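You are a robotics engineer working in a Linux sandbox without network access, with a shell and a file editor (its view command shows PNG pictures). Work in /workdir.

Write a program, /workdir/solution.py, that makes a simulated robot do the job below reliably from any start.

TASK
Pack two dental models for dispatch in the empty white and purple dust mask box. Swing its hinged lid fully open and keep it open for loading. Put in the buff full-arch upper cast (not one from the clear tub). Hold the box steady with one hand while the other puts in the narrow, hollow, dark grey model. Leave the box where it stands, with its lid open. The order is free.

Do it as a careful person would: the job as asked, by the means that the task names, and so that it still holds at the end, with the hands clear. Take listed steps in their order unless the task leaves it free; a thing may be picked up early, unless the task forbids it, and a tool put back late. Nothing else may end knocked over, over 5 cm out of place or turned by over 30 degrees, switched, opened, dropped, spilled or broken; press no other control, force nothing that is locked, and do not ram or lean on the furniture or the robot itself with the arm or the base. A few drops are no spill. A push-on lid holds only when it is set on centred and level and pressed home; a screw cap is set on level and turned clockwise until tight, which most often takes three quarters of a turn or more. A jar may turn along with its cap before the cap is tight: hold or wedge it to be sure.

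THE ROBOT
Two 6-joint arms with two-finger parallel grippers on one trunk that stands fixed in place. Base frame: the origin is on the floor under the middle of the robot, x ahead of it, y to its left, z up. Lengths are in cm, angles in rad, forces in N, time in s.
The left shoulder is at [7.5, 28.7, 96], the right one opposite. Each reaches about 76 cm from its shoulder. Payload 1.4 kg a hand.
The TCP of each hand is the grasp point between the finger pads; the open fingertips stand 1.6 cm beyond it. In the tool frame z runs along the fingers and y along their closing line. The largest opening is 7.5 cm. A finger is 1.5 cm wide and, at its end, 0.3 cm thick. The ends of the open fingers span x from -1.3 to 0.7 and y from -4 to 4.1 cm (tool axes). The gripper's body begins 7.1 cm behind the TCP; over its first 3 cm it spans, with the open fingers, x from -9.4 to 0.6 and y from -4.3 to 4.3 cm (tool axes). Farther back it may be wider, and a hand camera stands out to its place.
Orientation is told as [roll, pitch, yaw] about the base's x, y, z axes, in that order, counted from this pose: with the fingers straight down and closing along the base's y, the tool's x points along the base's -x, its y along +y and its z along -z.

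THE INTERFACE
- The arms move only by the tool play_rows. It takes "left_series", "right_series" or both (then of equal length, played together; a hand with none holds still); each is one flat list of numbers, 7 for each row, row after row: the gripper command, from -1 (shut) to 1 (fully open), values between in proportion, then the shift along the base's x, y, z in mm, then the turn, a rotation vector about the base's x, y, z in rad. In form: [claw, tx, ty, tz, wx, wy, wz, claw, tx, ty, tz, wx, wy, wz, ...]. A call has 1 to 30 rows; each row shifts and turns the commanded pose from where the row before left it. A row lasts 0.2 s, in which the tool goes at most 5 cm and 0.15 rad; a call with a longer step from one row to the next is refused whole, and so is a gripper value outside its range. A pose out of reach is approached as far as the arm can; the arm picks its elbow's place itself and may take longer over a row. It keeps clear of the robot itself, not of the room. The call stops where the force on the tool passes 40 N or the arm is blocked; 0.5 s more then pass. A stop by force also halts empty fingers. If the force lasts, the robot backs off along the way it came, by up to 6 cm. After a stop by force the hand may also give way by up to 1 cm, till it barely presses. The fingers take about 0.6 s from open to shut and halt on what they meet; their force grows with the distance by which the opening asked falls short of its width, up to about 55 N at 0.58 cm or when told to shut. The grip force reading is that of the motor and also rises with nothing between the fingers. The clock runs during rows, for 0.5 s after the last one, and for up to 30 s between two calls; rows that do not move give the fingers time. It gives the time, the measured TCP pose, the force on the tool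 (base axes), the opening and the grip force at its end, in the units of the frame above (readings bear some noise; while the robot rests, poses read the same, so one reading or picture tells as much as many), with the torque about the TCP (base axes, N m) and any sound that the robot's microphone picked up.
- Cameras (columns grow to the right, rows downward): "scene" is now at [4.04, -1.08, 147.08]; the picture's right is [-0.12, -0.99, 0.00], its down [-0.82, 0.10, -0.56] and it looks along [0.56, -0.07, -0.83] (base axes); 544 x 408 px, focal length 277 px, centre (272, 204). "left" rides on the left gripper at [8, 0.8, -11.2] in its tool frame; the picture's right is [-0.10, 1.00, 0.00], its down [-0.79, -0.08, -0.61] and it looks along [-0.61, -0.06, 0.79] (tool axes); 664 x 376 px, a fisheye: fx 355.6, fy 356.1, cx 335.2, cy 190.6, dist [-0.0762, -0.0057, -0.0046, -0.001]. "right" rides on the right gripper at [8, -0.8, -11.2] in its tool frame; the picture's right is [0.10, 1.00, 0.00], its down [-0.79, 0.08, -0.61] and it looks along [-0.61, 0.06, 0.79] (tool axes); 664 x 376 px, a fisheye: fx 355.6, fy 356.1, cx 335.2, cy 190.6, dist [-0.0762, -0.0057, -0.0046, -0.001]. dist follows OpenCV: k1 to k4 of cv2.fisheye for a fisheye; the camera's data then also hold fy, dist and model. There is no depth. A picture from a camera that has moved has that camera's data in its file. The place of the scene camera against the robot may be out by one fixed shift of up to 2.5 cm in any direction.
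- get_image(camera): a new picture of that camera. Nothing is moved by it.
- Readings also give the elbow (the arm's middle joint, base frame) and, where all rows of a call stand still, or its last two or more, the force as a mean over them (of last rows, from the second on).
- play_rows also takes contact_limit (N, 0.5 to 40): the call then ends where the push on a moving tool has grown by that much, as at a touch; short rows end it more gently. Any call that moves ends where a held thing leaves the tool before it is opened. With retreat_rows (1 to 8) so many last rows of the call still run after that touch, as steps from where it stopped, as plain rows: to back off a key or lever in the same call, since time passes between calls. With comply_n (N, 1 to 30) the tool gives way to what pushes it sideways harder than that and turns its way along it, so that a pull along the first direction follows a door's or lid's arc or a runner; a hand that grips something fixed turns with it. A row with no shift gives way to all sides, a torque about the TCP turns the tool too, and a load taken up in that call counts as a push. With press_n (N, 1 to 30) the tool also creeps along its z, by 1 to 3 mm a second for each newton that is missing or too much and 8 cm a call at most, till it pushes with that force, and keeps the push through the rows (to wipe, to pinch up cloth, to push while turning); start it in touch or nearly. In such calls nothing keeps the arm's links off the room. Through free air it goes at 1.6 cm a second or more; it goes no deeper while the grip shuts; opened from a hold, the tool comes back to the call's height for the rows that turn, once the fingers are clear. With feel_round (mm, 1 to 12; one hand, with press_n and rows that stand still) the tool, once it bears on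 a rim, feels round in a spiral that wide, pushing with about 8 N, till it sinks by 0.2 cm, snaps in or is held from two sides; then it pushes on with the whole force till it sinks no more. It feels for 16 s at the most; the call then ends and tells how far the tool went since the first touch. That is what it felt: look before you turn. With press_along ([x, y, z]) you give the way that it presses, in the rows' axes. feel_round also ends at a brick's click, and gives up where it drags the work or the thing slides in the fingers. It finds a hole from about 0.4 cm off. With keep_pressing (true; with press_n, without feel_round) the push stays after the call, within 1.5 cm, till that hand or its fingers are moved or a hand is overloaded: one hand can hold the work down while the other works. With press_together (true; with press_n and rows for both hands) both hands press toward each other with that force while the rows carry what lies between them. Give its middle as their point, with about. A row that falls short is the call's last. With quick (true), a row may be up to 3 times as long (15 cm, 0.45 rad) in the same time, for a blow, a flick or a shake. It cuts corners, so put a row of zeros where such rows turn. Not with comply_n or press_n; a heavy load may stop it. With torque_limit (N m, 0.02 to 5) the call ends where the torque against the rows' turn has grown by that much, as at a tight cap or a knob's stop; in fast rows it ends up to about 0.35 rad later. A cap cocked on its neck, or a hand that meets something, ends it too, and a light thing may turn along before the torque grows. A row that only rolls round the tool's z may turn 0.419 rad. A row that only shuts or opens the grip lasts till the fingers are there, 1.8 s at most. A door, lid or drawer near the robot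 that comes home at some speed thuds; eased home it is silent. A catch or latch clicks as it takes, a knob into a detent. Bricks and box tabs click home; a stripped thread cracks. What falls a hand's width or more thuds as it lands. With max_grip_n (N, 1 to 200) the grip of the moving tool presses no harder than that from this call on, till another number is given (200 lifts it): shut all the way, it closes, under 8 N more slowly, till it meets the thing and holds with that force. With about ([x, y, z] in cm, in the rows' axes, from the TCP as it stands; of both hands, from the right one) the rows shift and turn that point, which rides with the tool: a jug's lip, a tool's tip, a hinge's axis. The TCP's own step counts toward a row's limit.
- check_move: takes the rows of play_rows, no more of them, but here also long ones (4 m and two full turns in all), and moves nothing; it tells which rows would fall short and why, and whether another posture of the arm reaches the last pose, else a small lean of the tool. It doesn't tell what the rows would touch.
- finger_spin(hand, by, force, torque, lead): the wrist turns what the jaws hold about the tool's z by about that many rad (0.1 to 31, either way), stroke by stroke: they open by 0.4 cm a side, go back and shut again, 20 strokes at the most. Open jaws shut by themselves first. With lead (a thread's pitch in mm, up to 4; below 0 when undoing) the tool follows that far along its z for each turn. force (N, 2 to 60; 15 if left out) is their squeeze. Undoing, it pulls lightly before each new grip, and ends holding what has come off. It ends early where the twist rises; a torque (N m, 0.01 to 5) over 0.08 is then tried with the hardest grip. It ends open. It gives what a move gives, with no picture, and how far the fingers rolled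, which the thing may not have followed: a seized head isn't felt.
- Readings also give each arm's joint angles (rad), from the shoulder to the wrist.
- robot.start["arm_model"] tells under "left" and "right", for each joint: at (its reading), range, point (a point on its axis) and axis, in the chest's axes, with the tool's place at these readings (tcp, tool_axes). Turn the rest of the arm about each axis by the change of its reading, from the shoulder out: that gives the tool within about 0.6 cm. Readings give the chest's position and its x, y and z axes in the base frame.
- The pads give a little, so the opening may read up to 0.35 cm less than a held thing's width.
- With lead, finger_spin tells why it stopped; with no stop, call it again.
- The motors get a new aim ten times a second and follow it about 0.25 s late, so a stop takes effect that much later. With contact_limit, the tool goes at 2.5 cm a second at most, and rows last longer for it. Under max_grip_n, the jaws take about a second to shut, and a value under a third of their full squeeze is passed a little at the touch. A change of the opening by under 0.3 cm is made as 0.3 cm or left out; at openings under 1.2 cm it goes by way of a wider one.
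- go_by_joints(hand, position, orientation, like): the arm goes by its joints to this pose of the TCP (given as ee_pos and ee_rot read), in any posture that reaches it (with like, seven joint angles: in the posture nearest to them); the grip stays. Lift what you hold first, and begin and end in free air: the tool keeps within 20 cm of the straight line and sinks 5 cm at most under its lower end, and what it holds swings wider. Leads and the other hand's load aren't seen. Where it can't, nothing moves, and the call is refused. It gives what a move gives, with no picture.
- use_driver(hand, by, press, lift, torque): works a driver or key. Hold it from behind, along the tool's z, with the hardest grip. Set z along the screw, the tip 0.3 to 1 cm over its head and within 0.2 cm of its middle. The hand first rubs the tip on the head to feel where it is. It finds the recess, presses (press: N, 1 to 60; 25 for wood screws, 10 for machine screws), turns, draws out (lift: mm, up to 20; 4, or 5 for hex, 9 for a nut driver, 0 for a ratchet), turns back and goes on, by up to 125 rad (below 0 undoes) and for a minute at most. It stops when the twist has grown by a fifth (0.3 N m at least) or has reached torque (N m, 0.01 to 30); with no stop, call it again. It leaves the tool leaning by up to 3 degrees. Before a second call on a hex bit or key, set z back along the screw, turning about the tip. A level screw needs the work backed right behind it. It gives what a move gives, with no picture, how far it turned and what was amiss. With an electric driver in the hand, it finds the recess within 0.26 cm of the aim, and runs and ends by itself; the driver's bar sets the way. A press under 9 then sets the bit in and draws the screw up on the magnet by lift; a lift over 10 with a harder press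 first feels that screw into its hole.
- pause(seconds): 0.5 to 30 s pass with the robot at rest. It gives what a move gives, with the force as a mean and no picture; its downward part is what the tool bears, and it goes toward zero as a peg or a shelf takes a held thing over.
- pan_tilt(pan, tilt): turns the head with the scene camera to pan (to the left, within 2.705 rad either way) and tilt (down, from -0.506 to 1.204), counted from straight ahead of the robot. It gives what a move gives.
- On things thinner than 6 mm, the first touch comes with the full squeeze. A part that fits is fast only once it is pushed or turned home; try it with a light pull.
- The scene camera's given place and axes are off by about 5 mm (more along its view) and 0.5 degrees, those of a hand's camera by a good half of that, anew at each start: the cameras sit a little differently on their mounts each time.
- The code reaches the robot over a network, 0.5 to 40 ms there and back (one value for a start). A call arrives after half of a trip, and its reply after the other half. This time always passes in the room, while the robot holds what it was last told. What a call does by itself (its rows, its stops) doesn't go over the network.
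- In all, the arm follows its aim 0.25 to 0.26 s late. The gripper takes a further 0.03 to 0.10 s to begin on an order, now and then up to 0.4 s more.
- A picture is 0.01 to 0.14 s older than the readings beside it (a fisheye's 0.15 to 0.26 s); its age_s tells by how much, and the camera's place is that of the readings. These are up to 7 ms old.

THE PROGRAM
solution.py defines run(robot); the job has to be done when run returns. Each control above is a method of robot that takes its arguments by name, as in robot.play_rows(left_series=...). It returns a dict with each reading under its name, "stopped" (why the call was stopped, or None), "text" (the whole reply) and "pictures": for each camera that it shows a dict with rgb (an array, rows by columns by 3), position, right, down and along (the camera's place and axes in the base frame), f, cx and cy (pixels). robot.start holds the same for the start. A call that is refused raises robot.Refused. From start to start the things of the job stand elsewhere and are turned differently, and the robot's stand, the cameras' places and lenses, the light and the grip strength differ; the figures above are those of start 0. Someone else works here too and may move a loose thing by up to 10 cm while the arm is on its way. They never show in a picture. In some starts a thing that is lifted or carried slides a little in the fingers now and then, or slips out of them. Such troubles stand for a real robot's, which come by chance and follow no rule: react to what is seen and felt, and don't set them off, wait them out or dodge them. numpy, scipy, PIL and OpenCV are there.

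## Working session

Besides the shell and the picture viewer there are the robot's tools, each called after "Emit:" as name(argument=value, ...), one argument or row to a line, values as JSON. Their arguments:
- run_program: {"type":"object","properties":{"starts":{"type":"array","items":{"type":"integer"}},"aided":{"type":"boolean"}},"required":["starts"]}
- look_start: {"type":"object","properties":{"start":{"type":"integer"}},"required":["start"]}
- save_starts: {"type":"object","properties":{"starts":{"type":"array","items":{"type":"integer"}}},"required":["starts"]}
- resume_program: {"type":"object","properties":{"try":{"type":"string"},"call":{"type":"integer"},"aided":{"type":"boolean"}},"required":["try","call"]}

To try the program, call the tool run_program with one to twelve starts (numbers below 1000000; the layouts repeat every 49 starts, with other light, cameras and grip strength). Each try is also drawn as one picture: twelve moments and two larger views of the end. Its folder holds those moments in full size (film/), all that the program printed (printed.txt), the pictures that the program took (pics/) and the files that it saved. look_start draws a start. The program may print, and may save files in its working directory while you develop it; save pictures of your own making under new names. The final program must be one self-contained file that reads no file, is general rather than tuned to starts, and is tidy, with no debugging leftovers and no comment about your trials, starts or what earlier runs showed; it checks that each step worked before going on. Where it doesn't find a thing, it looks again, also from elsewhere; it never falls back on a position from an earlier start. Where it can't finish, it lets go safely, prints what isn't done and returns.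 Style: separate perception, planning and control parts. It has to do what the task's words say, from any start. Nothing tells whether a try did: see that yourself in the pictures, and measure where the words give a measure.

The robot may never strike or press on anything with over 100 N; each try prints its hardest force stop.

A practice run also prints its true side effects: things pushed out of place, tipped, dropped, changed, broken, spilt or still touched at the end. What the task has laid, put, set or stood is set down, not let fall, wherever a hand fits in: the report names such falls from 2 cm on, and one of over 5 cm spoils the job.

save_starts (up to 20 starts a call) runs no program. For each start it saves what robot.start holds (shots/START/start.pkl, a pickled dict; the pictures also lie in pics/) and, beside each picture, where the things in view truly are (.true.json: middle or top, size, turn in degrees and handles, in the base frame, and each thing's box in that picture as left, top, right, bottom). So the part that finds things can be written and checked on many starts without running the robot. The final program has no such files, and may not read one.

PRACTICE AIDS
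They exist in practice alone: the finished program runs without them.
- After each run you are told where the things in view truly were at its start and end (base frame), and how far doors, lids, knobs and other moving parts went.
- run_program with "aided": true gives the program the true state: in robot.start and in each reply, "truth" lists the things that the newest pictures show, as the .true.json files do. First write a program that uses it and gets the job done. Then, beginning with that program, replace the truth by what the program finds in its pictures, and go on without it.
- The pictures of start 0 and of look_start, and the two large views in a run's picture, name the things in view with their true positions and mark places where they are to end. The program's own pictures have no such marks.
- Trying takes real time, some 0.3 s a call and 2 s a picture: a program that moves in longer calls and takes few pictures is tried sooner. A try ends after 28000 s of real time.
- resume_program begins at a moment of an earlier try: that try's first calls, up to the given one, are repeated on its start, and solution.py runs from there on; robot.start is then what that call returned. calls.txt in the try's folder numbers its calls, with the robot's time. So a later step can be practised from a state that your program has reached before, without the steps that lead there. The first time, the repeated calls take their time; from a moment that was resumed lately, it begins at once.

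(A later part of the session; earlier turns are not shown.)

```bash
cd /workdir && cat src/e_job.py
```

```text
# =====================================================================================
# The job
# =====================================================================================

PARK = {side: joints_for(side, (np.array([20.0, 48 * sign, 105]), tool_axes(0.9 * sign, 0.2, 0, 0)))[0]
        for side, sign in zip(SIDES, (1, -1))}
HEAD_AIMS = ((0.0, 0.85), (0.3, 0.75), (-0.3, 0.95))
GRIP_FORCE = {CAST: 30, MODEL: 22}
OPEN_ENOUGH = LID_STOP - np.radians(5)


class Job:
    def __init__(self, robot):
        self.body = Body(robot)
        self.rng = np.random.default_rng(0)
        self.box, self.clutter, self.things = None, None, {}
        self.offsets = dict.fromkeys(SIDES, NO_OFFSET)
        self.head_offset = NO_OFFSET
        self.mounts = dict.fromkeys(SIDES, np.zeros(3))
        self.gaps = dict.fromkeys(SIDES, FULL_GAP)
        self.loads = dict.fromkeys(SIDES)
        self.holding = None
        self.to_do = ["open the lid", f"put in the {CAST.name}", f"put in the {MODEL.name}"]

    # ------------------------------------------------------------ moving

    def room(self):
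        return Room(self.box, dict(self.offsets), dict(self.things), self.clutter,
                    {side: (self.body.joints(side), self.gaps[side]) for side in SIDES})

    def joints(self, side, pose):
        return joints_for(side, self.offsets[side].read(pose))[0]

    def true_pose(self, side):
        return self.offsets[side].true(self.body.pose(side))

    def on_box(self, pose):
        return compose(self.box.pose, pose)

    def travel(self, side, goal):
        """Take an arm to a posture by a clear way."""
        start = self.body.joints(side)
        if np.abs(goal - start).max() > 0.02:
            way, cost = plan_path(self.room(), side, start, goal, self.gaps[side], self.rng, self.loads[side])
            if cost > 15:
                raise Setback(f"no clear way for the {side} arm")
            self.body.follow({side: way})

    def glide(self, goals, pace=1.0, within=0.15):
        """Take hands straight to true poses; with no tolerance they are taken to be touching something."""
        ways = {}
        for side, goal in goals.items():
            here = self.true_pose(side)
            shares = np.linspace(0, 1, 5)[:, None]
            ways[side] = self.joints(side, (here[0] + shares * (goal[0] - here[0]),
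                                            rotation(shares * turn_between(here[1], goal[1])) @ here[1]))
            ways[side][0] = self.body.joints(side)
        self.body.follow(ways, pace, free=within is not None)
        if within is not None:
            self.body.settle({side: way[-1] for side, way in ways.items()}, within)

    def open_to(self, gaps):
        gaps = {side: gap for side, gap in gaps.items() if gap != self.gaps[side]}
        if gaps:
            self.body.set_gap(gaps)
            self.gaps.update(gaps)

    def park(self, sides=SIDES):
        for side in sorted(sides, key=lambda side: -self.body.pose(side)[0][2]):
            self.travel(side, PARK[side])

    def go_look(self, side, target, distance, toward=None):
        pose, _ = plan_look(self.room(), side, target, distance, self.gaps[side], self.rng, toward, self.loads[side])
        self.travel(side, self.joints(side, pose))

    # ------------------------------------------------------------ looking

    def view(self, side):
        return View(self.body.picture(side), self.body.pose(side), self.body.gap(side), self.mounts[side])

    def top(self, view, offset, sides, low, high, step):
        room = self.room()
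        return Top(view, offset, self.box, [room.bulk(side, *room.arms[side]) for side in sides], low, high, step)

    def map_bench(self, view, shapes):
        """Find these things and the clutter in a picture of the head camera."""
        top = self.top(view, self.head_offset, SIDES, (22, -62), (98, 66), 0.2)
        for shape in shapes:
            self.things.pop(shape, None)
            find = top.best_find(shape, self.box)
            if find:
                self.things[shape] = find.pose
        self.clutter = top.clutter(self.box, self.things)

    def find_box(self):
        """Find the box with the head camera, then measure it and each hand's offset with the hands' cameras."""
        self.body.follow({side: [self.body.joints(side), PARK[side]] for side in SIDES})
        for aim in HEAD_AIMS:
            self.body.turn_head(*aim)
            overview = View(self.body.picture("scene"))
            sighting = search_box(overview, NO_OFFSET, [0.0])
            if sighting:
                break
        else:
            raise Setback("the box is not to be seen")
        self.box = replace(sighting.box, lid=0.0)
        self.map_bench(overview, (CAST, MODEL))
        views = {}
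        for side in SIDES:
            self.go_look(side, self.box.middle, 25)
            picture = self.body.picture(side)
            self.mounts[side] = mount_shift([View(picture, self.body.pose(side), self.body.gap(side))])
            views[side] = View(picture, self.body.pose(side), self.body.gap(side), self.mounts[side])
        self.box, self.offsets = align_hands(views, self.box)
        self.head_offset = BoxFitter(overview).fit(self.box, NO_OFFSET, spread_of(0.01, 0.03, 0.002, 1.3, 0.006)).offset
        self.map_bench(overview, (CAST, MODEL))

    def sight_box(self, side, place=0.02, lids=None):
        """Refit the box and a hand's offset to that hand's picture; place is how far the box may have moved."""
        fitter = BoxFitter(self.view(side))
        spread = spread_of(place, place / 8, 0.15 if lids else 0.01, 0.3, 0.012)
        sightings = [fitter.fit(replace(self.box, lid=lid), self.offsets[side], spread, 1)
                     for lid in lids or [self.box.lid]]
        sighting = max(sightings, key=lambda sighting: sighting.support * sighting.share)
        good = sighting.share > 0.45 and sighting.support > 30
        if good:
            self.box = replace(sighting.box, lid=float(np.clip(sighting.box.lid, 0, LID_STOP)))
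            self.offsets[side] = sighting.offset
        return good

    def measure_lid(self, side, lids):
        """Look at the whole box from a distance, if need be from other places too."""
        for looker, distance in ((side, 28), (OTHER[side], 28), (side, 35)):
            self.go_look(looker, self.box.middle + 3 * UP, distance)
            if self.sight_box(looker, 0.8, lids):
                return
        raise Setback("the box was lost from sight")

    def sight_thing(self, side, shape, reach):
        """Look for a thing within reach of where it is thought to be."""
        middle = self.things[shape][0][:2]
        top = self.top(self.view(side), self.offsets[side], [OTHER[side]], middle - 20, middle + 20, 0.12)
        finds = [find for find in top.finds(shape) if find.fit > 0.68 and np.linalg.norm(find.pose[0][:2] - middle) < reach]
        if finds:
            self.things[shape] = finds[0].pose
        return bool(finds)

    # ------------------------------------------------------------ the lid

    def crack_lid(self, squeeze):
        """Lift the shut lid a little way between the shut fingers of both hands."""
        crack = plan_crack(self.room(), self.rng)
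        contacts = crack.contacts

        def poses(advance, angle=0.0, away=0.0):
            return {side: self.on_box(shifted(contact.following(angle), advance * contact.press + away * contact.away))
                    for side, contact in contacts.items()}

        self.open_to(dict.fromkeys(SIDES, 0.0))
        for side in SIDES:
            self.travel(side, self.joints(side, poses(-1.2, away=0.8)[side]))
            self.sight_box(side)
        self.glide(poses(-1.2, away=0.2))
        self.glide(poses(-0.6), within=0.3)
        advance = -0.6
        while advance < 1.6:
            before, advance = poses(advance), advance + 0.3
            self.body.follow({side: self.joints(side, stacked([repeated(before[side]), repeated(pose)]))
                              for side, pose in poses(advance).items()}, free=False)
            held_back = sum((tip_of(pose) - tip_of(self.true_pose(side))) @ self.box.pose[1] @ contacts[side].press
                            for side, pose in poses(advance).items())
            if held_back > squeeze:
                break
        steps = [poses(advance, angle) for angle in np.linspace(0, crack.angle, 7)]
        steps.append(poses(-1.2, crack.angle, 0.8))
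        self.body.follow({side: [self.joints(side, step[side]) for step in steps] for side in SIDES}, 0.5)
        self.box = replace(self.box, lid=crack.angle)
        self.measure_lid("left", [0.0, crack.angle / 2, crack.angle])

    def swing_lid(self):
        """Push the lid from below toward its stop."""
        stroke = plan_stroke(self.room(), self.rng)
        side, begin = stroke.side, self.box.lid
        self.park([OTHER[side]])
        self.open_to({side: 0.0})
        self.go_look(side, self.box.middle + 3 * UP, 24, self.on_box(stroke.entry)[1])
        self.sight_box(side, 0.1, [begin])
        self.travel(side, self.joints(side, self.on_box(stroke.entry)))
        way = [self.joints(side, self.on_box(pose)) for pose in stroke.poses + [stroke.leave]]
        self.body.follow({side: [self.body.joints(side)] + way[:-1]}, 0.8)
        self.body.settle({side: way[-2]}, 0.4)
        self.body.follow({side: [self.body.joints(side), way[-1]]})
        end = min(stroke.angle, LID_STOP)
        self.box = replace(self.box, lid=end)
        self.measure_lid(side, list(np.linspace(begin, end, 2 + int((end - begin) / 0.35))))

    def open_lid(self):
        squeeze = 0.9
        for _ in range(9):
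            if self.box.lid > OPEN_ENOUGH:
                return
            if self.box.lid < 0.2:
                self.crack_lid(squeeze)
                squeeze = min(squeeze + 0.3, 1.8)
            else:
                self.swing_lid()
        raise Setback("the lid does not open fully")

    # ------------------------------------------------------------ the models

    def pick(self, side, shape, spot):
        """Take a thing from the bench, and give the plan by which it was taken."""
        self.open_to({side: FULL_GAP})
        self.go_look(side, self.things[shape][0], 22)
        if not self.sight_thing(side, shape, 16):
            raise Setback(f"the {shape.name} is not where it was")
        self.open_to({side: shape.gap})
        for _ in range(4):
            transfer = plan_transfer(self.room(), side, shape, self.rng, spot)
            planned = self.things[shape]

            def pose(step):
                return compose(self.things[shape], shifted(transfer.pick.pose, step * transfer.pick.out))

            self.travel(side, self.joints(side, pose(4.5)))
            if not self.sight_thing(side, shape, 16):
                raise Setback(f"the {shape.name} is not where it was")
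            if np.abs(carried(self.things[shape], shape.skin) - carried(planned, shape.skin)).max() < 1.2:
                break
        self.glide({side: pose(3.0)})
        self.glide({side: pose(0.0)})
        self.body.set_gap({side: 0.0}, GRIP_FORCE[shape], 3)
        self.gaps[side] = release_gap(transfer.width)
        lifted = shifted(pose(0.0), 4.5 * UP)
        if self.body.gap(side) > 0.5:
            self.glide({side: lifted}, within=9)
        if self.body.gap(side) < 0.5:
            self.gaps[side] = 0.0
            raise Setback(f"the {shape.name} is not in the fingers")
        del self.things[shape]
        self.loads[side] = carried(transfer.held, shape.skin)
        return transfer

    def place(self, side, shape, transfer):
        """Set a held thing down in the box and draw the fingers out."""
        def pose(step):
            return self.on_box(shifted(transfer.place.pose, step * transfer.place.out))

        self.travel(side, self.joints(side, pose(8.0)))
        self.sight_box(side, 0.2)
        self.glide({side: pose(6.0)})
        self.glide({side: pose(0.0)}, within=0.4)
        self.body.set_gap({side: self.gaps[side]})
        self.loads[side] = None
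        position, axes = compose(pose(0.0), transfer.held)
        self.glide({side: pose(8.0)}, within=9)
        self.things[shape] = position - UP * transfer.fall, axes

    def steady(self, side):
        """Pinch a wall of the box, or press on its rim."""
        hold = plan_holds(self.room(), side, self.rng)[0]

        def pose(step):
            return self.on_box(shifted(hold.move.pose, step * hold.move.out))

        self.open_to({side: hold.gap})
        self.travel(side, self.joints(side, pose(4.0)))
        self.sight_box(side, 0.2)
        self.glide({side: pose(3.0)})
        if hold.gap:
            self.glide({side: pose(0.0)})
            self.body.set_gap({side: 0.0}, 7, 3)
        else:
            self.glide({side: pose(-0.8)}, within=None)
        self.holding = side, hold

    def let_go(self):
        side, hold = self.holding
        self.holding = None
        if hold.gap:
            self.body.set_gap({side: hold.gap})
        self.glide({side: self.on_box(shifted(hold.move.pose, 4 * hold.move.out))}, within=9)

    def run(self):
        self.find_box()
        self.open_lid()
        self.park(["left"])
        self.place("right", CAST, self.pick("right", CAST, None))
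        self.steady("right")
        self.place("left", MODEL, self.pick("left", MODEL, None))
        self.let_go()
        self.park()


def run(robot):
    Job(robot).run()
```

```bash
cd /workdir && cat src/a_geom.py
```

```text
"""Pack two dental models into the dust mask box.

The lid lies flush on the box, so one hand backs the box while a finger of the other drags the
lid's edge up; a fingertip then swings the lid to its stop. The cast is set down inside, and the
dark model follows while the other hand pinches the box by its wall.

Parts: geometry, perception, planning, control, and the job that joins them.
Lengths are in cm and angles in rad. A pose is a pair (position, rotation matrix).
"""
from dataclasses import dataclass, replace
from functools import cached_property, lru_cache

import cv2
import numpy as np
from scipy import ndimage
from scipy.spatial import ConvexHull
from scipy.spatial.transform import Rotation

# =====================================================================================
# Geometry: the arms, the hand and the things of the job
# =====================================================================================

SIDES = ("left", "right")
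OTHER = {"left": "right", "right": "left"}
JOINT_SIGN = {"left": -1.0, "right": 1.0}
SHOULDER = {"left": np.array([6.0, 30.0, 96.0]), "right": np.array([6.0, -30.0, 96.0])}
SHOULDER_OFFSET, UPPER_ARM, FOREARM, WRIST_LINK, FOREARM_BEND = 2.0, 26.4, 25.225, 7.4, 1.811
WRIST_IN_TOOL = np.array([-4.4, 0.0, -16.63])
JOINT_LOW = np.array([-2.583, -1.536, 0.035, -1.536, 0.035, -2.059])
JOINT_HIGH = np.array([3.019, 2.059, 3.054, 1.536, 3.107, 2.059])
FINGERS_DOWN = np.diag([-1.0, 1.0, -1.0])
FULL_GAP = 7.5
TIP = np.array([-0.4, 0.0, 1.65])
LENS = np.array([8.0, 0.0, -11.2])
LENS_AXIS = np.array([-0.61, 0.0, 0.79])
UP = np.array([0.0, 0.0, 1.0])

# Sections through one finger: tool z, least and greatest tool x, thickness.
FINGER = np.array([[1.65, -1.1, 0.3, 0.35], [0.0, -2.6, 0.4, 0.7], [-2.0, -4.4, 0.55, 1.15],
                   [-4.0, -6.7, 0.7, 2.0], [-5.5, -9.6, 0.8, 2.7], [-7.2, -9.8, 0.9, 2.8]])

BENCH_Z = 74.0
HALF_LENGTH, HALF_WIDTH, RIM, CARD = 9.25, 4.6, 6.8, 0.13
LID_DEPTH = 2 * HALF_WIDTH
LID_STOP = np.radians(110)


def unit(v):
    v = np.asarray(v, float)
    return v / np.maximum(np.linalg.norm(v, axis=-1, keepdims=True), 1e-9)


def rotation(vector):
    """Matrices for rotation vectors of any leading shape."""
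    vector = np.asarray(vector, float)
    return Rotation.from_rotvec(vector.reshape(-1, 3)).as_matrix().reshape(vector.shape + (3,))


def rotation_vector(matrix):
    return Rotation.from_matrix(matrix).as_rotvec()


def about(axis, angle):
    """Matrices that turn by the given angles about coordinate axis 0, 1 or 2."""
    angle = np.asarray(angle, float)
    matrix = np.zeros(angle.shape + (3, 3))
    i, j = (axis + 1) % 3, (axis + 2) % 3
    matrix[..., axis, axis] = 1
    matrix[..., i, i] = matrix[..., j, j] = np.cos(angle)
    matrix[..., j, i] = np.sin(angle)
    matrix[..., i, j] = -np.sin(angle)
    return matrix


def turned(matrix, vector):
    return (matrix @ np.asarray(vector, float)[..., None])[..., 0]


def transposed(matrix):
    return np.swapaxes(matrix, -1, -2)


def compose(outer, inner):
    return outer[0] + turned(outer[1], inner[0]), outer[1] @ inner[1]


def inverse(pose):
    back = transposed(pose[1])
    return -turned(back, pose[0]), back


def carried(pose, points):
    """Points given in the frame of a pose (or of many poses), seen from outside it."""
    return points @ transposed(pose[1]).astype(points.dtype) + pose[0][..., None, :].astype(points.dtype)


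def wrapped(angle):
    return (angle + np.pi) % (2 * np.pi) - np.pi


def tool_axes(heading, lean, sway, roll):
    """Tool axes that lean outward along a heading, sway to its side and roll about the fingers."""
    return about(2, heading) @ about(1, -np.asarray(lean)) @ about(0, sway) @ FINGERS_DOWN @ about(2, roll)


def joints_for(side, pose):
    """Joint angles for tool poses, and how many cm the arm could still stretch."""
    position, axes = pose
    sign = JOINT_SIGN[side]
    wrist = position + axes @ WRIST_IN_TOOL - SHOULDER[side]
    heading = np.arctan2(wrist[..., 1], wrist[..., 0])
    cos, sin = np.cos(heading)[..., None], np.sin(heading)[..., None]
    outward = axes[..., 0, :] * cos + axes[..., 1, :] * sin
    across = axes[..., 1, :] * cos - axes[..., 0, :] * sin
    pitch = np.arctan2(axes[..., 2, 2], outward[..., 2])
    out = np.hypot(wrist[..., 0], wrist[..., 1]) - SHOULDER_OFFSET - WRIST_LINK * np.cos(pitch)
    up = wrist[..., 2] - WRIST_LINK * np.sin(pitch)
    span, slope = np.hypot(out, up), np.arctan2(up, out)
    excess = UPPER_ARM ** 2 - FOREARM ** 2
    at_shoulder = np.arccos(np.clip((span ** 2 + excess) / (2 * UPPER_ARM * span), -1, 1))
    at_wrist = np.arccos(np.clip((span ** 2 - excess) / (2 * FOREARM * span), -1, 1))
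    lift = np.pi / 2 - slope - at_shoulder
    elbow = FOREARM_BEND - lift - slope + at_wrist
    joints = np.stack([sign * heading, lift, elbow, np.pi / 2 - lift - elbow - pitch,
                       np.pi / 2 - sign * np.arcsin(np.clip(across[..., 2], -1, 1)),
                       sign * np.arctan2(across[..., 0], across[..., 1])], -1)
    return joints, UPPER_ARM + FOREARM - span


def arm_chain(side, joints):
    """The tool pose at these joint angles, and the points and directions along the arm."""
    q = np.moveaxis(np.asarray(joints, float), -1, 0)
    sign = JOINT_SIGN[side]
    plane = about(2, sign * q[0])
    outward, across = plane[..., 0], plane[..., 1]

    def rising(angle):
        return outward * np.cos(angle)[..., None] + UP * np.sin(angle)[..., None]

    pitch = np.pi / 2 - q[1] - q[2] - q[3]
    elbow = SHOULDER[side] + SHOULDER_OFFSET * outward + UPPER_ARM * rising(np.pi / 2 - q[1])
    knuckle = elbow + FOREARM * rising(FOREARM_BEND - q[1] - q[2])
    wrist = knuckle + WRIST_LINK * rising(pitch)
    axes = tool_axes(sign * q[0], pitch + np.pi / 2, -sign * (q[4] - np.pi / 2), sign * q[5])
    links = dict(elbow=elbow, knuckle=knuckle, wrist=wrist, across=across, back=rising(pitch + np.pi / 2))
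    return (wrist - axes @ WRIST_IN_TOOL, axes), links


def pose_at(side, joints):
    return arm_chain(side, joints)[0]


ARM_RADII = np.array([4.2, 4.2, 4.4, 4.4, 4.2, 4.2, 4.0, 4.0])


def arm_balls(link):
    """Centres of the balls (of ARM_RADII) that cover the wrist motors and the forearm."""
    wrist, knuckle, elbow = link["wrist"], link["knuckle"], link["elbow"]
    return np.stack([wrist + 4 * link["back"], wrist + 7.5 * link["back"],
                     knuckle + 3.5 * link["across"], knuckle - 3.5 * link["across"],
                     (wrist + knuckle) / 2 + 2 * link["back"]]
                    + [knuckle + share * (elbow - knuckle) for share in (0.25, 0.5, 0.75)], -2)


def finger_section(z):
    return [np.interp(-z, -FINGER[:, 0], FINGER[:, k]) for k in (1, 2, 3)]


def outline(low, high, z, spacing):
    """Points round a rectangle in a plane of constant z, corners included."""
    xs, ys = (np.linspace(a, b, int(np.ceil((b - a) / spacing)) + 1) for a, b in zip(low, high))
    return [(x, y, z) for x in xs for y in ys if x in xs[[0, -1]] or y in ys[[0, -1]]]


@dataclass(frozen=True)
class Cloud:
    """Balls in the frame of a tool or thing; those of no radius are points on its surface."""
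    centres: np.ndarray
    radii: np.ndarray

    @staticmethod
    def of(balls):
        balls = np.array(balls, np.float32)
        return Cloud(balls[:, :3], balls[:, 3])

    def part(self, keep):
        return Cloud(self.centres[keep], self.radii[keep])

    def joined(self, points):
        return Cloud(np.vstack([self.centres, np.float32(points)]), np.pad(self.radii, (0, len(points))))


@lru_cache(maxsize=None)
def hand_cloud(gap, spacing=0.9):
    """The hand's surface, padded more the farther it lies from the fingertips."""
    points = []
    for z in np.linspace(FINGER[0, 0], FINGER[-2, 0], int(7.2 / spacing) + 1):
        low, high, thick = finger_section(z)
        step = spacing * (1.0 if z > -2 else 1.5)
        if gap < 0.5:
            points += outline((low, -thick - gap / 2), (high, thick + gap / 2), z, step)
        else:
            finger = outline((low, gap / 2), (high, gap / 2 + thick), z, step)
            points += finger + [(x, -y, z) for x, y, z in finger]
    for z in (-7.2, -9.4):
        points += outline((-9.5, -4.4), (0.7, 4.4), z, 1.7 * spacing)
    balls = [(*point, 0.04 * max(-point[2], 0)) for point in points]
    balls += [(x, 0, -8.6, 1.8) for x in (-7.5, -4.4, -1.3)] + [(-8, 0, -10.5, 2.6)]
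    balls += [(-4.4, 0, z, 3.8) for z in (-11, -13.5, -16, -18.5)]
    balls += [(x, 0, -13, 1.4) for x in np.arange(-1, 7, 1.5)]
    balls += [(8.3, y, -12.5, 2.3) for y in (-0.8, 0.8)]
    return Cloud.of(balls)


@lru_cache(maxsize=None)
def hand_bulk(gap):
    """A few large balls that cover the hand."""
    finger = [(-0.8, 0.6, 1.3), (-1.7, -1.8, 2.3), (-1.4, -4.6, 2.5), (-5, -4.8, 2.8)]
    return Cloud.of([(x, sign * (gap / 2 + 0.3), z, radius) for x, z, radius in finger for sign in (-1, 1)]
                    + [(x, y, -8, 3.1) for x in (-7.4, -1.6) for y in (-2.2, 2.2)]
                    + [(-4.4, 0, -12.5, 3.6), (-4.4, 0, -17, 3.6), (2.5, 0, -13, 1.8), (5.5, 0, -13, 1.8),
                       (8.3, 0, -12.5, 2.7)])


def coordinates(pose, points):
    """The x, y and z of points carried by many poses, each as an array of poses by points."""
    position, axes = pose
    moved = (np.float32(axes).reshape(-1, 3) @ np.float32(points).T).reshape(len(position), 3, -1)
    moved += np.float32(position)[..., None]
    return moved[:, 0], moved[:, 1], moved[:, 2]


def corner_distance(*beyond):
    """Signed distance to a solid, from how far a point lies beyond each of its perpendicular faces."""
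    return np.sqrt(sum(np.maximum(part, 0) ** 2 for part in beyond)) + np.minimum(np.maximum.reduce(beyond), 0)


class Field:
    """Signed distances to a solid, kept on a grid that leaves room all round it."""

    def __init__(self, solid, corner, step):
        outside, inside = (ndimage.distance_transform_edt(part) for part in (~solid, solid))
        self.values = np.float32(step * np.where(solid, 0.5 - inside, outside - 0.5))
        self.corner, self.step = corner, step

    def __call__(self, *point):
        cells = (np.clip((value - float(low)) / self.step + 0.5, 0, count - 1).astype(np.intp)
                 for value, low, count in zip(point, self.corner, self.values.shape))
        return self.values[tuple(cells)]


class Shape:
    """A dental model as outlines stacked on one another, with the pairs of places where it can be gripped.

    Its frame lies in its middle, with z up as it usually stands.
    """
    MIDDLE = 1.3

    def __init__(self, name, levels, outlines, grips, gap):
        self.name, self.gap = name, gap
        outlines = np.array(outlines, float)
        heights = np.broadcast_to(np.array(levels)[:, None, None], outlines.shape[:2] + (1,))
        self.corners = np.concatenate([outlines, heights - self.MIDDLE], -1)
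        halves = (self.corners + np.roll(self.corners, 1, axis=1)) / 2
        self.skin = np.concatenate([self.corners, halves]).reshape(-1, 3)
        self.grips = np.array(grips, float) - [0, 0, self.MIDDLE]
        self.field = self._field()
        self.rests = self._rests()

    def _field(self, step=0.2, reach=7.0):
        count = int(2 * reach / step) + 1
        solid = np.zeros((count,) * 3, np.uint8)
        levels = self.corners[:, 0, 2]
        for layer, z in zip(solid, np.linspace(-reach, reach, count)):
            if levels[0] - step / 2 <= z <= levels[-1] + step / 2:
                ring = np.apply_along_axis(lambda values: np.interp(z, levels, values), 0, self.corners[..., :2])
                cv2.fillPoly(layer, [np.round((ring + reach) / step).astype(np.int32)], 1)
        return Field(solid.T > 0, [-reach] * 3, step)

    def _rests(self):
        """The ways it can lie on a level top, as poses over that top; the usual one comes first."""
        faces = ConvexHull(self.skin).equations
        downs = []
        for face in faces[np.argsort(-faces[:, 3])]:
            if (-face[3] * faces[:, :3] @ face[:3] + faces[:, 3]).max() < 0.03:
                if all(face[:3] @ down < 0.9 for down in downs + [-UP]):
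                    downs.append(face[:3])
        turns = [Rotation.align_vectors([-UP], [down])[0].as_matrix() for down in [-UP] + downs]
        return [(-UP * (self.skin @ turn[2]).min(), turn) for turn in turns]


CAST = Shape("buff cast", (0, 1.5, 2.7), [
    [(-1.0, 2.9), (0.7, 2.4), (1.7, 1.6), (2.6, 0.1), (3.0, -1.8), (2.75, -3.0), (2.2, -2.8),
     (1.4, -1.6), (0.2, -1.7), (-1.0, -2.4), (-1.8, -2.1), (-2.8, -0.8), (-2.6, 0.6), (-2.0, 1.8)],
    [(-0.6, 2.2), (0.7, 2.1), (1.7, 1.55), (2.5, 0.2), (3.1, -1.4), (3.0, -2.85), (2.2, -2.9),
     (1.5, -1.7), (0.1, -1.4), (-1.1, -2.0), (-2.0, -1.9), (-2.6, -1.3), (-2.3, 0.2), (-1.6, 1.6)],
    [(-0.4, 1.5), (0.4, 1.2), (1.4, 0.7), (2.15, 0.0), (2.7, -1.6), (3.1, -2.9), (2.65, -3.0),
     (2.2, -1.1), (0.4, 0.0), (-1.2, -1.1), (-1.8, -1.5), (-2.0, -1.4), (-1.6, 0.1), (-1.0, 1.2)]],
    grips=[[(-2.7, -0.9, 1.6), (2.5, 0.3, 1.6)], [(-2.3, -1.55, 1.6), (2.1, 1.0, 1.6)],
           [(-1.8, -2.1, 1.6), (1.6, 1.65, 1.6)], [(-1.2, -2.35, 1.6), (0.6, 2.35, 1.6)],
           [(0.0, 0.6, 0.0), (0.0, 0.6, 2.7)]], gap=FULL_GAP)

MODEL = Shape("dark model", (0, 1.2, 2.85), [
    [(-0.55, 3.35), (1.05, 3.25), (0.9, 1.4), (0.85, 0.6), (0.9, -0.45),
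     (1.4, -3.2), (0.1, -3.5), (-1.0, -1.3), (-1.4, 0.6), (-1.1, 2.5)],
    [(-1.0, 3.7), (1.35, 3.6), (1.1, 1.9), (1.0, 0.9), (1.2, -0.4),
     (1.8, -3.1), (0.0, -3.3), (-1.2, -1.2), (-1.5, 0.6), (-1.3, 2.6)],
    [(0.1, 4.0), (1.6, 3.2), (0.8, 2.05), (0.95, 0.6), (1.4, -0.6),
     (2.1, -2.6), (0.8, -3.1), (0.1, -1.7), (-0.6, 0.3), (-0.9, 2.7)]],
    grips=[[(-1.45, 0.4, 1.9), (1.05, 0.7, 1.9)], [(0.0, 0.5, 0.0), (0.0, 0.5, 2.85)]], gap=5.0)


@dataclass(frozen=True)
class Box:
    """The box on the bench. Its frame: x along it, y from the lid's free edge to the hinge, z up."""
    x: float
    y: float
    yaw: float
    lid: float = 0.0

    @property
    def pose(self):
        return np.array([self.x, self.y, BENCH_Z]), about(2, self.yaw)

    @property
    def middle(self):
        return np.array([self.x, self.y, BENCH_Z + RIM / 2])


def lid_pose(angle):
    """The lid in the box's frame. Its own y runs from -LID_DEPTH to the hinge, its z out of its top."""
    angle = np.asarray(angle, float)
    return np.broadcast_to([0.0, HALF_WIDTH, RIM], angle.shape + (3,)), about(0, -angle)



def walls_distance(x, y, z):
    """Distance to the box's walls, in the box's frame."""
    ring = corner_distance(np.abs(x) - (HALF_LENGTH - CARD / 2), np.abs(y) - (HALF_WIDTH - CARD / 2))
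    return corner_distance(np.abs(ring) - CARD / 2, z - RIM)


def lid_distance(x, y, z):
    """Distance to the lid, in the lid's frame."""
    return corner_distance(np.abs(x) - HALF_LENGTH, np.abs(y + HALF_WIDTH) - HALF_WIDTH, np.abs(z - CARD / 2) - CARD / 2)
```

```bash
cd /workdir && cat src/c_plan.py | sed -n 1,300p
```

```text
# =====================================================================================
# Planning: poses and paths are found by search; a cost of 1 is the edge of what is sound
# =====================================================================================

AXES_LOW, AXES_HIGH = [-0.5, -1.2, -2.0], [1.6, 1.2, 2.0]
PAD_SPOT = np.array([-0.7, 0.0, 0.6])
PINCH_GAP = 2.8
SOUND = 2.5

# The top edges of the box: outward normal, distance from the middle, half length.
EDGES = {"front": (np.array([0.0, -1, 0]), HALF_WIDTH, HALF_LENGTH), "hinge": (np.array([0.0, 1, 0]), HALF_WIDTH, HALF_LENGTH),
         "head": (np.array([1.0, 0, 0]), HALF_LENGTH, HALF_WIDTH), "foot": (np.array([-1.0, 0, 0]), HALF_LENGTH, HALF_WIDTH)}

# The long edges of the shut fingers: where each begins at the tip, and its direction.
TIP_CORNERS, _BEHIND = (np.array([(x, sign * thick, z) for x in (low, high) for sign in (-1, 1)])
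                        for z, low, high, thick in FINGER[[0, 2]])
FINGER_LINES = unit(_BEHIND - TIP_CORNERS)


def shortfall(value, wanted, least):
    """0 where a value is as wanted, 1 where it is just bearable, and rising steeply beyond."""
    share = np.maximum((wanted - value) / (wanted - least), 0)
    return np.minimum(share, 1) ** 2 + 12 * np.maximum(share - 1, 0)


def angle_between(a, b):
    return np.arccos(np.clip((unit(a) * unit(b)).sum(-1), -1, 1))


def shifted(pose, step):
    return pose[0] + step, pose[1]


def stacked(poses):
    return np.concatenate([pose[0] for pose in poses]), np.concatenate([pose[1] for pose in poses])


def first(pose):
    return pose[0][0], pose[1][0]


def repeated(pose, count=1):
    return np.broadcast_to(pose[0], (count, 3)), np.broadcast_to(pose[1], (count, 3, 3))


class Search:
    """Differential evolution. The trial maps rows of parameters to their costs and what they stand for."""

    def __init__(self, trial, low, high, rng, size=64, seeds=()):
        self.trial, self.low, self.high, self.rng = trial, np.array(low, float), np.array(high, float), rng
        rows = np.vstack([rng.uniform(low, high, (6 * size, len(low))), *seeds])
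        costs = np.concatenate([trial(part)[0] for part in np.array_split(rows, 6)])
        best = np.argsort(costs)[:size]
        self.rows, self.costs = rows[best], costs[best]

    @property
    def cost(self):
        return float(self.costs.min())

    def advance(self, rounds, enough=0.0):
        rng, size = self.rng, len(self.rows)
        for _ in range(rounds):
            if self.cost < enough:
                break
            leaders = self.rows[np.argsort(self.costs)[rng.integers(0, size // 6, size)]]
            one, two = self.rows[rng.integers(0, size, (2, size))]
            rows = self.rows + rng.uniform(0.3, 0.9, (size, 1)) * (leaders - self.rows + one - two)
            rows = np.where(rng.random(rows.shape) < rng.uniform(0.5, 1.0, (size, 1)), rows, self.rows)
            rows = (self.rows + np.clip(2 * rows - self.rows, 2 * self.low - self.rows, 2 * self.high - self.rows)) / 2
            costs = self.trial(rows)[0]
            better = costs < self.costs
            self.rows[better], self.costs[better] = rows[better], costs[better]
        return self

    def result(self):
        return self.trial(self.rows[[np.argmin(self.costs)]])[1](self.cost)


def best_of(searches, rounds):
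    """Run the searches side by side, drop the worse half again and again, and give the winner's result."""
    while True:
        searches = sorted((search.advance(rounds) for search in searches), key=lambda search: search.cost)
        if len(searches) == 1:
            return searches[0].result()
        searches = searches[:len(searches) // 2]


@dataclass(frozen=True)
class Room:
    """What the planner knows: the box, each hand's offset, loose things, other clutter and resting arms."""
    box: Box
    offsets: dict
    things: dict
    clutter: Field = None
    arms: dict = None

    def without(self, shape):
        return replace(self, things={other: pose for other, pose in self.things.items() if other is not shape})

    def axes(self, side, target, angles):
        """Tool axes for lean, sway and roll as seen from the shoulder toward a target."""
        away = target - SHOULDER[side]
        return tool_axes(np.arctan2(away[..., 1], away[..., 0]), *angles.T)

    def posture(self, side, pose):
        """The joint angles for true poses, and what their nearness to the arm's limits costs."""
        joints, spare = joints_for(side, self.offsets[side].read(pose))
        room = np.minimum(joints - JOINT_LOW, JOINT_HIGH - joints).min(-1)
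        return joints, shortfall(spare, 1.5, 0.25) + shortfall(room, 0.2, 0.05)

    def bulk(self, side, joints, gap):
        """Large balls round an arm and its hand."""
        pose, link = arm_chain(side, joints)
        hand = hand_bulk(gap)
        return (np.concatenate([carried(self.offsets[side].true(pose), hand.centres), arm_balls(link)], -2),
                np.concatenate([hand.radii, ARM_RADII]))

    def distances(self, locate, lid):
        """The distances of points to each obstacle; locate gives their coordinates in any frame."""
        point = locate((np.zeros(3), np.eye(3)))
        found = {"bench": point[2] - BENCH_Z, "walls": walls_distance(*locate(self.box.pose)),
                 "lid": lid_distance(*locate(compose(self.box.pose, lid_pose(lid))))}
        if self.clutter:
            found["clutter"] = self.clutter(*point)
        found.update((shape, shape.field(*locate(pose))) for shape, pose in self.things.items())
        return found

    def gaps(self, pose, cloud, lid=None):
        """The gaps between the balls of a cloud, at many poses, and each obstacle."""
        found = self.distances(lambda frame: coordinates(compose(inverse(frame), pose), cloud.centres),
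                               self.box.lid if lid is None else lid)
        return {name: distance - cloud.radii for name, distance in found.items()}

    def arm_gap(self, side, joints, gap, lid=None):
        """The least gap from the forearm to the room, and from the arm to the other arm, less its margin."""
        balls = arm_balls(arm_chain(side, joints)[1])
        found = self.distances(lambda frame: np.moveaxis(carried(inverse(frame), balls), -1, 0),
                               self.box.lid if lid is None else lid)
        least = np.min([(distance - ARM_RADII).min(1) for distance in found.values()], 0)
        if self.arms:
            other = self.bulk(OTHER[side], *self.arms[OTHER[side]])
            least = np.minimum(least, apart(self.bulk(side, joints, gap), other) - 1.0)
        return least

    def cost(self, side, pose, gap, wanted=1.0, least=0.4, cloud=None, lid=None, touch=None):
        """What poses cost for reach and closeness. touch maps an obstacle to the tool z beyond which it may be met."""
        cloud = cloud or hand_cloud(gap)
        joints, cost = self.posture(side, pose)
        gaps = self.gaps(pose, cloud, lid)
        for name, z in (touch or {}).items():
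            gaps[name] = gaps[name] + 9 * (cloud.centres[:, 2] > z)
        gaps["bench"] += np.where(cloud.centres[:, 2] > 0, 0.4, 0).astype(np.float32)
        return cost + crowding(gaps, wanted, least) + shortfall(self.arm_gap(side, joints, gap, lid), wanted + 0.7, least)


def crowding(gaps, wanted, least):
    near = np.minimum.reduce(list(gaps.values()))
    return shortfall(near.min(1), wanted, least) + 0.2 * np.maximum(least - near, 0).sum(1)


def apart(one, other):
    """The least gap between two sets of balls."""
    a, b = np.float32(one[0]), np.float32(other[0])
    squares = (a * a).sum(-1)[..., :, None] + (b * b).sum(-1)[..., None, :] - 2 * a @ transposed(b)
    return (np.sqrt(np.maximum(squares, 0)) - np.float32(one[1][:, None] + other[1])).min((-1, -2))


def over_poses(costs, count):
    """Join the costs of several poses of each of count candidates."""
    costs = costs.reshape(-1, count)
    return costs.max(0) + 0.3 * costs.mean(0)


# ---------------------------------------------------------------- free motion

def plan_path(room, side, start, goal, gap, rng, load=None):
    """Joint angles along a clear way between two postures, and its cost."""
    cloud = hand_cloud(gap, 1.5)
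    cloud = cloud if load is None else cloud.joined(load)

    def clearance(joints):
        pose = room.offsets[side].true(pose_at(side, joints))
        near = np.minimum.reduce(list(room.gaps(pose, cloud).values()))
        return np.minimum(near.min(1), room.arm_gap(side, joints, gap)), pose[0]

    end_gaps, ends = clearance(np.array([start, goal]))

    def judge(joints):
        gaps, places = clearance(joints.reshape(-1, 6))
        wanted = (end_gaps - 0.15 + 0.35 * np.linalg.norm(places[:, None] - ends, axis=-1)).min(1).clip(0, 2.5)
        cost = shortfall(gaps - wanted, 0, -0.1 - 0.4 * wanted) + shortfall(places[:, 0], 17, 12)
        cost += shortfall(joints_for(side, pose_at(side, joints.reshape(-1, 6)))[1], 0.25, 0.1)
        cost += shortfall(joints.reshape(-1, 6)[:, 2], 0.4, 0.3)
        travel = np.linalg.norm(np.diff(places.reshape(joints.shape[:2] + (3,)), axis=1), axis=-1)
        return over_poses(cost.reshape(len(joints), -1).T, len(joints)), travel.sum(1)

    def through(knots, count):
        shares = ((np.arange(count) + 1) / count)[:, None]
        legs = knots[:, :-1, None] + shares * np.diff(knots, axis=1)[:, :, None]
        return legs.reshape(len(knots), -1, 6)

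    def trial(rows, count):
        vias = np.clip(np.array([start, goal]) + rows.reshape(-1, 2, 6), JOINT_LOW + 0.04, JOINT_HIGH - 0.04)
        knots = np.concatenate([np.broadcast_to(start, (len(rows), 1, 6)), vias, np.broadcast_to(goal, (len(rows), 1, 6))], 1)
        cost, travel = judge(through(knots, count))
        return cost + 0.004 * travel + 0.1 * np.abs(np.diff(knots, axis=1)).sum((1, 2)), lambda _: knots[0]

    best = judge(through(np.array([[start, goal]]), 60))[0][0], np.array([start, goal])
    for count, scale in ((8, 0.25), (14, 0.5), (20, 0.9)):
        if best[0] < 0.3:
            break
        search = Search(lambda rows: trial(rows, count), [-scale] * 12, [scale] * 12, rng, 36,
                        [rng.normal(size=(40, 12)) * scale / 4])
        knots = search.advance(40).result()
        best = min(best, (judge(through(knots[None], 40))[0][0], knots), key=lambda pair: pair[0])
    return best[1], best[0]


def plan_look(room, side, target, distance, gap, rng, toward=None, load=None):
    """A true pose from which the hand's camera sees a target above the fingers, and its cost."""
    cloud = hand_cloud(gap, 1.5)
    cloud = cloud if load is None else cloud.joined(load)

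    def trial(rows):
        axes = room.axes(side, target, rows[:, :3])
        sight = unit(LENS_AXIS + np.stack([rows[:, 3], rows[:, 4], 0.2 + 0 * rows[:, 3]], 1))
        pose = target - turned(axes, LENS + sight * distance * rows[:, 5:]), axes
        line = turned(axes, sight)
        cost = room.cost(side, pose, gap, 3.5, 1.5, cloud) + shortfall(-line[:, 2], 0.75, 0.3)
        cost += (rows[:, 5] - 1) ** 2 * 4 + (rows[:, 3] - 0.25) ** 2 * 2 + rows[:, 4] ** 2
        cost += 0.05 * (rows[:, 1:3] ** 2).sum(1) if toward is None else 0.3 * ((axes - toward) ** 2).sum((1, 2))
        return cost, lambda total: (first(pose), total)

    return Search(trial, AXES_LOW + [0, -0.3, 0.85], AXES_HIGH + [0.5, 0.3, 1.6], rng, 40).advance(30).result()


# ---------------------------------------------------------------- the lid

def edge_point(name, along):
    """Points on a top edge of the box; along runs with the box's x or y."""
    normal, distance, _ = EDGES[name]
    return normal * distance + np.abs(normal[[1, 0, 2]]) * along[:, None] + UP * (RIM + CARD)


def lean_on_edge(point, normal, axes, depth):
    """Lay the shut fingers across a level edge with their tip some depth below it, on the normal's side.

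    Gives the pose, how far the touching face leans from upright over the edge, and the cost of a poor overlap.
    """
    corners, lines = TIP_CORNERS @ transposed(axes), FINGER_LINES @ transposed(axes)
    below = (depth + turned(axes, TIP)[:, 2])[:, None] - corners[..., 2]
    runs = below / np.maximum(lines[..., 2], 0.1)
    crossings = corners + runs[..., None] * lines
    pick = np.arange(len(axes)), np.argmin(crossings @ normal, 1)
    slope = np.arctan2(-lines[pick] @ normal, lines[pick][:, 2])
    cost = shortfall(below[pick], 1.2, 0.6) + shortfall(runs[pick], 1.6, 0.9) + shortfall(runs[pick], 2.8, 4.0)
    return (point - crossings[pick], axes), slope, cost


@dataclass(frozen=True)
class Contact:
    """Shut fingers on an edge of the box (box frame): their pose, the place they touch, and how they press and let go."""
    pose: tuple
    point: np.ndarray
    press: np.ndarray
    away: np.ndarray

    def following(self, angle):
        """The pose that keeps the touched place of the lid once the lid has opened by an angle."""
        on_lid = self.point - lid_pose(0.0)[0]
        return shifted(self.pose, turned(lid_pose(angle)[1], on_lid) - on_lid)


@dataclass(frozen=True)
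class Crack:
    contacts: dict
    angle: float
    cost: float


def plan_crack(room, rng):
    """Both hands squeeze the top of the shut box between them and lift the lid by friction."""
    room = replace(room, arms=None)
    to_box = inverse(room.box.pose)

    def trial(rows, edges):
        angle = rows[:, 0]
        own = dict(zip(SIDES, (rows[:, 1:7], rows[:, 7:])))
        points = {side: edge_point(edges[side], own[side][:, 0] * (EDGES[edges[side]][2] - 0.7)) for side in SIDES}
        cost, contacts, bulks = shortfall(angle, 0.7, 0.3) * 0.5, {}, []
        for side in SIDES:
            _, depth, down = own[side][:, :3].T
            normal, point = EDGES[edges[side]][0], points[side]
            axes = to_box[1] @ room.axes(side, carried(room.box.pose, point), own[side][:, 3:])
            pose, slope, overlap = lean_on_edge(point, normal, axes, depth)
            away = normal * np.cos(slope)[:, None] + UP * np.sin(slope)[:, None]
            press = unit(points[OTHER[side]] - point)
            cost = cost + overlap + shortfall((EDGES[edges[side]][2] - 0.7) * (1 - np.abs(own[side][:, 0])), 1.0, 0.1)
            if edges[side] == "hinge":
```

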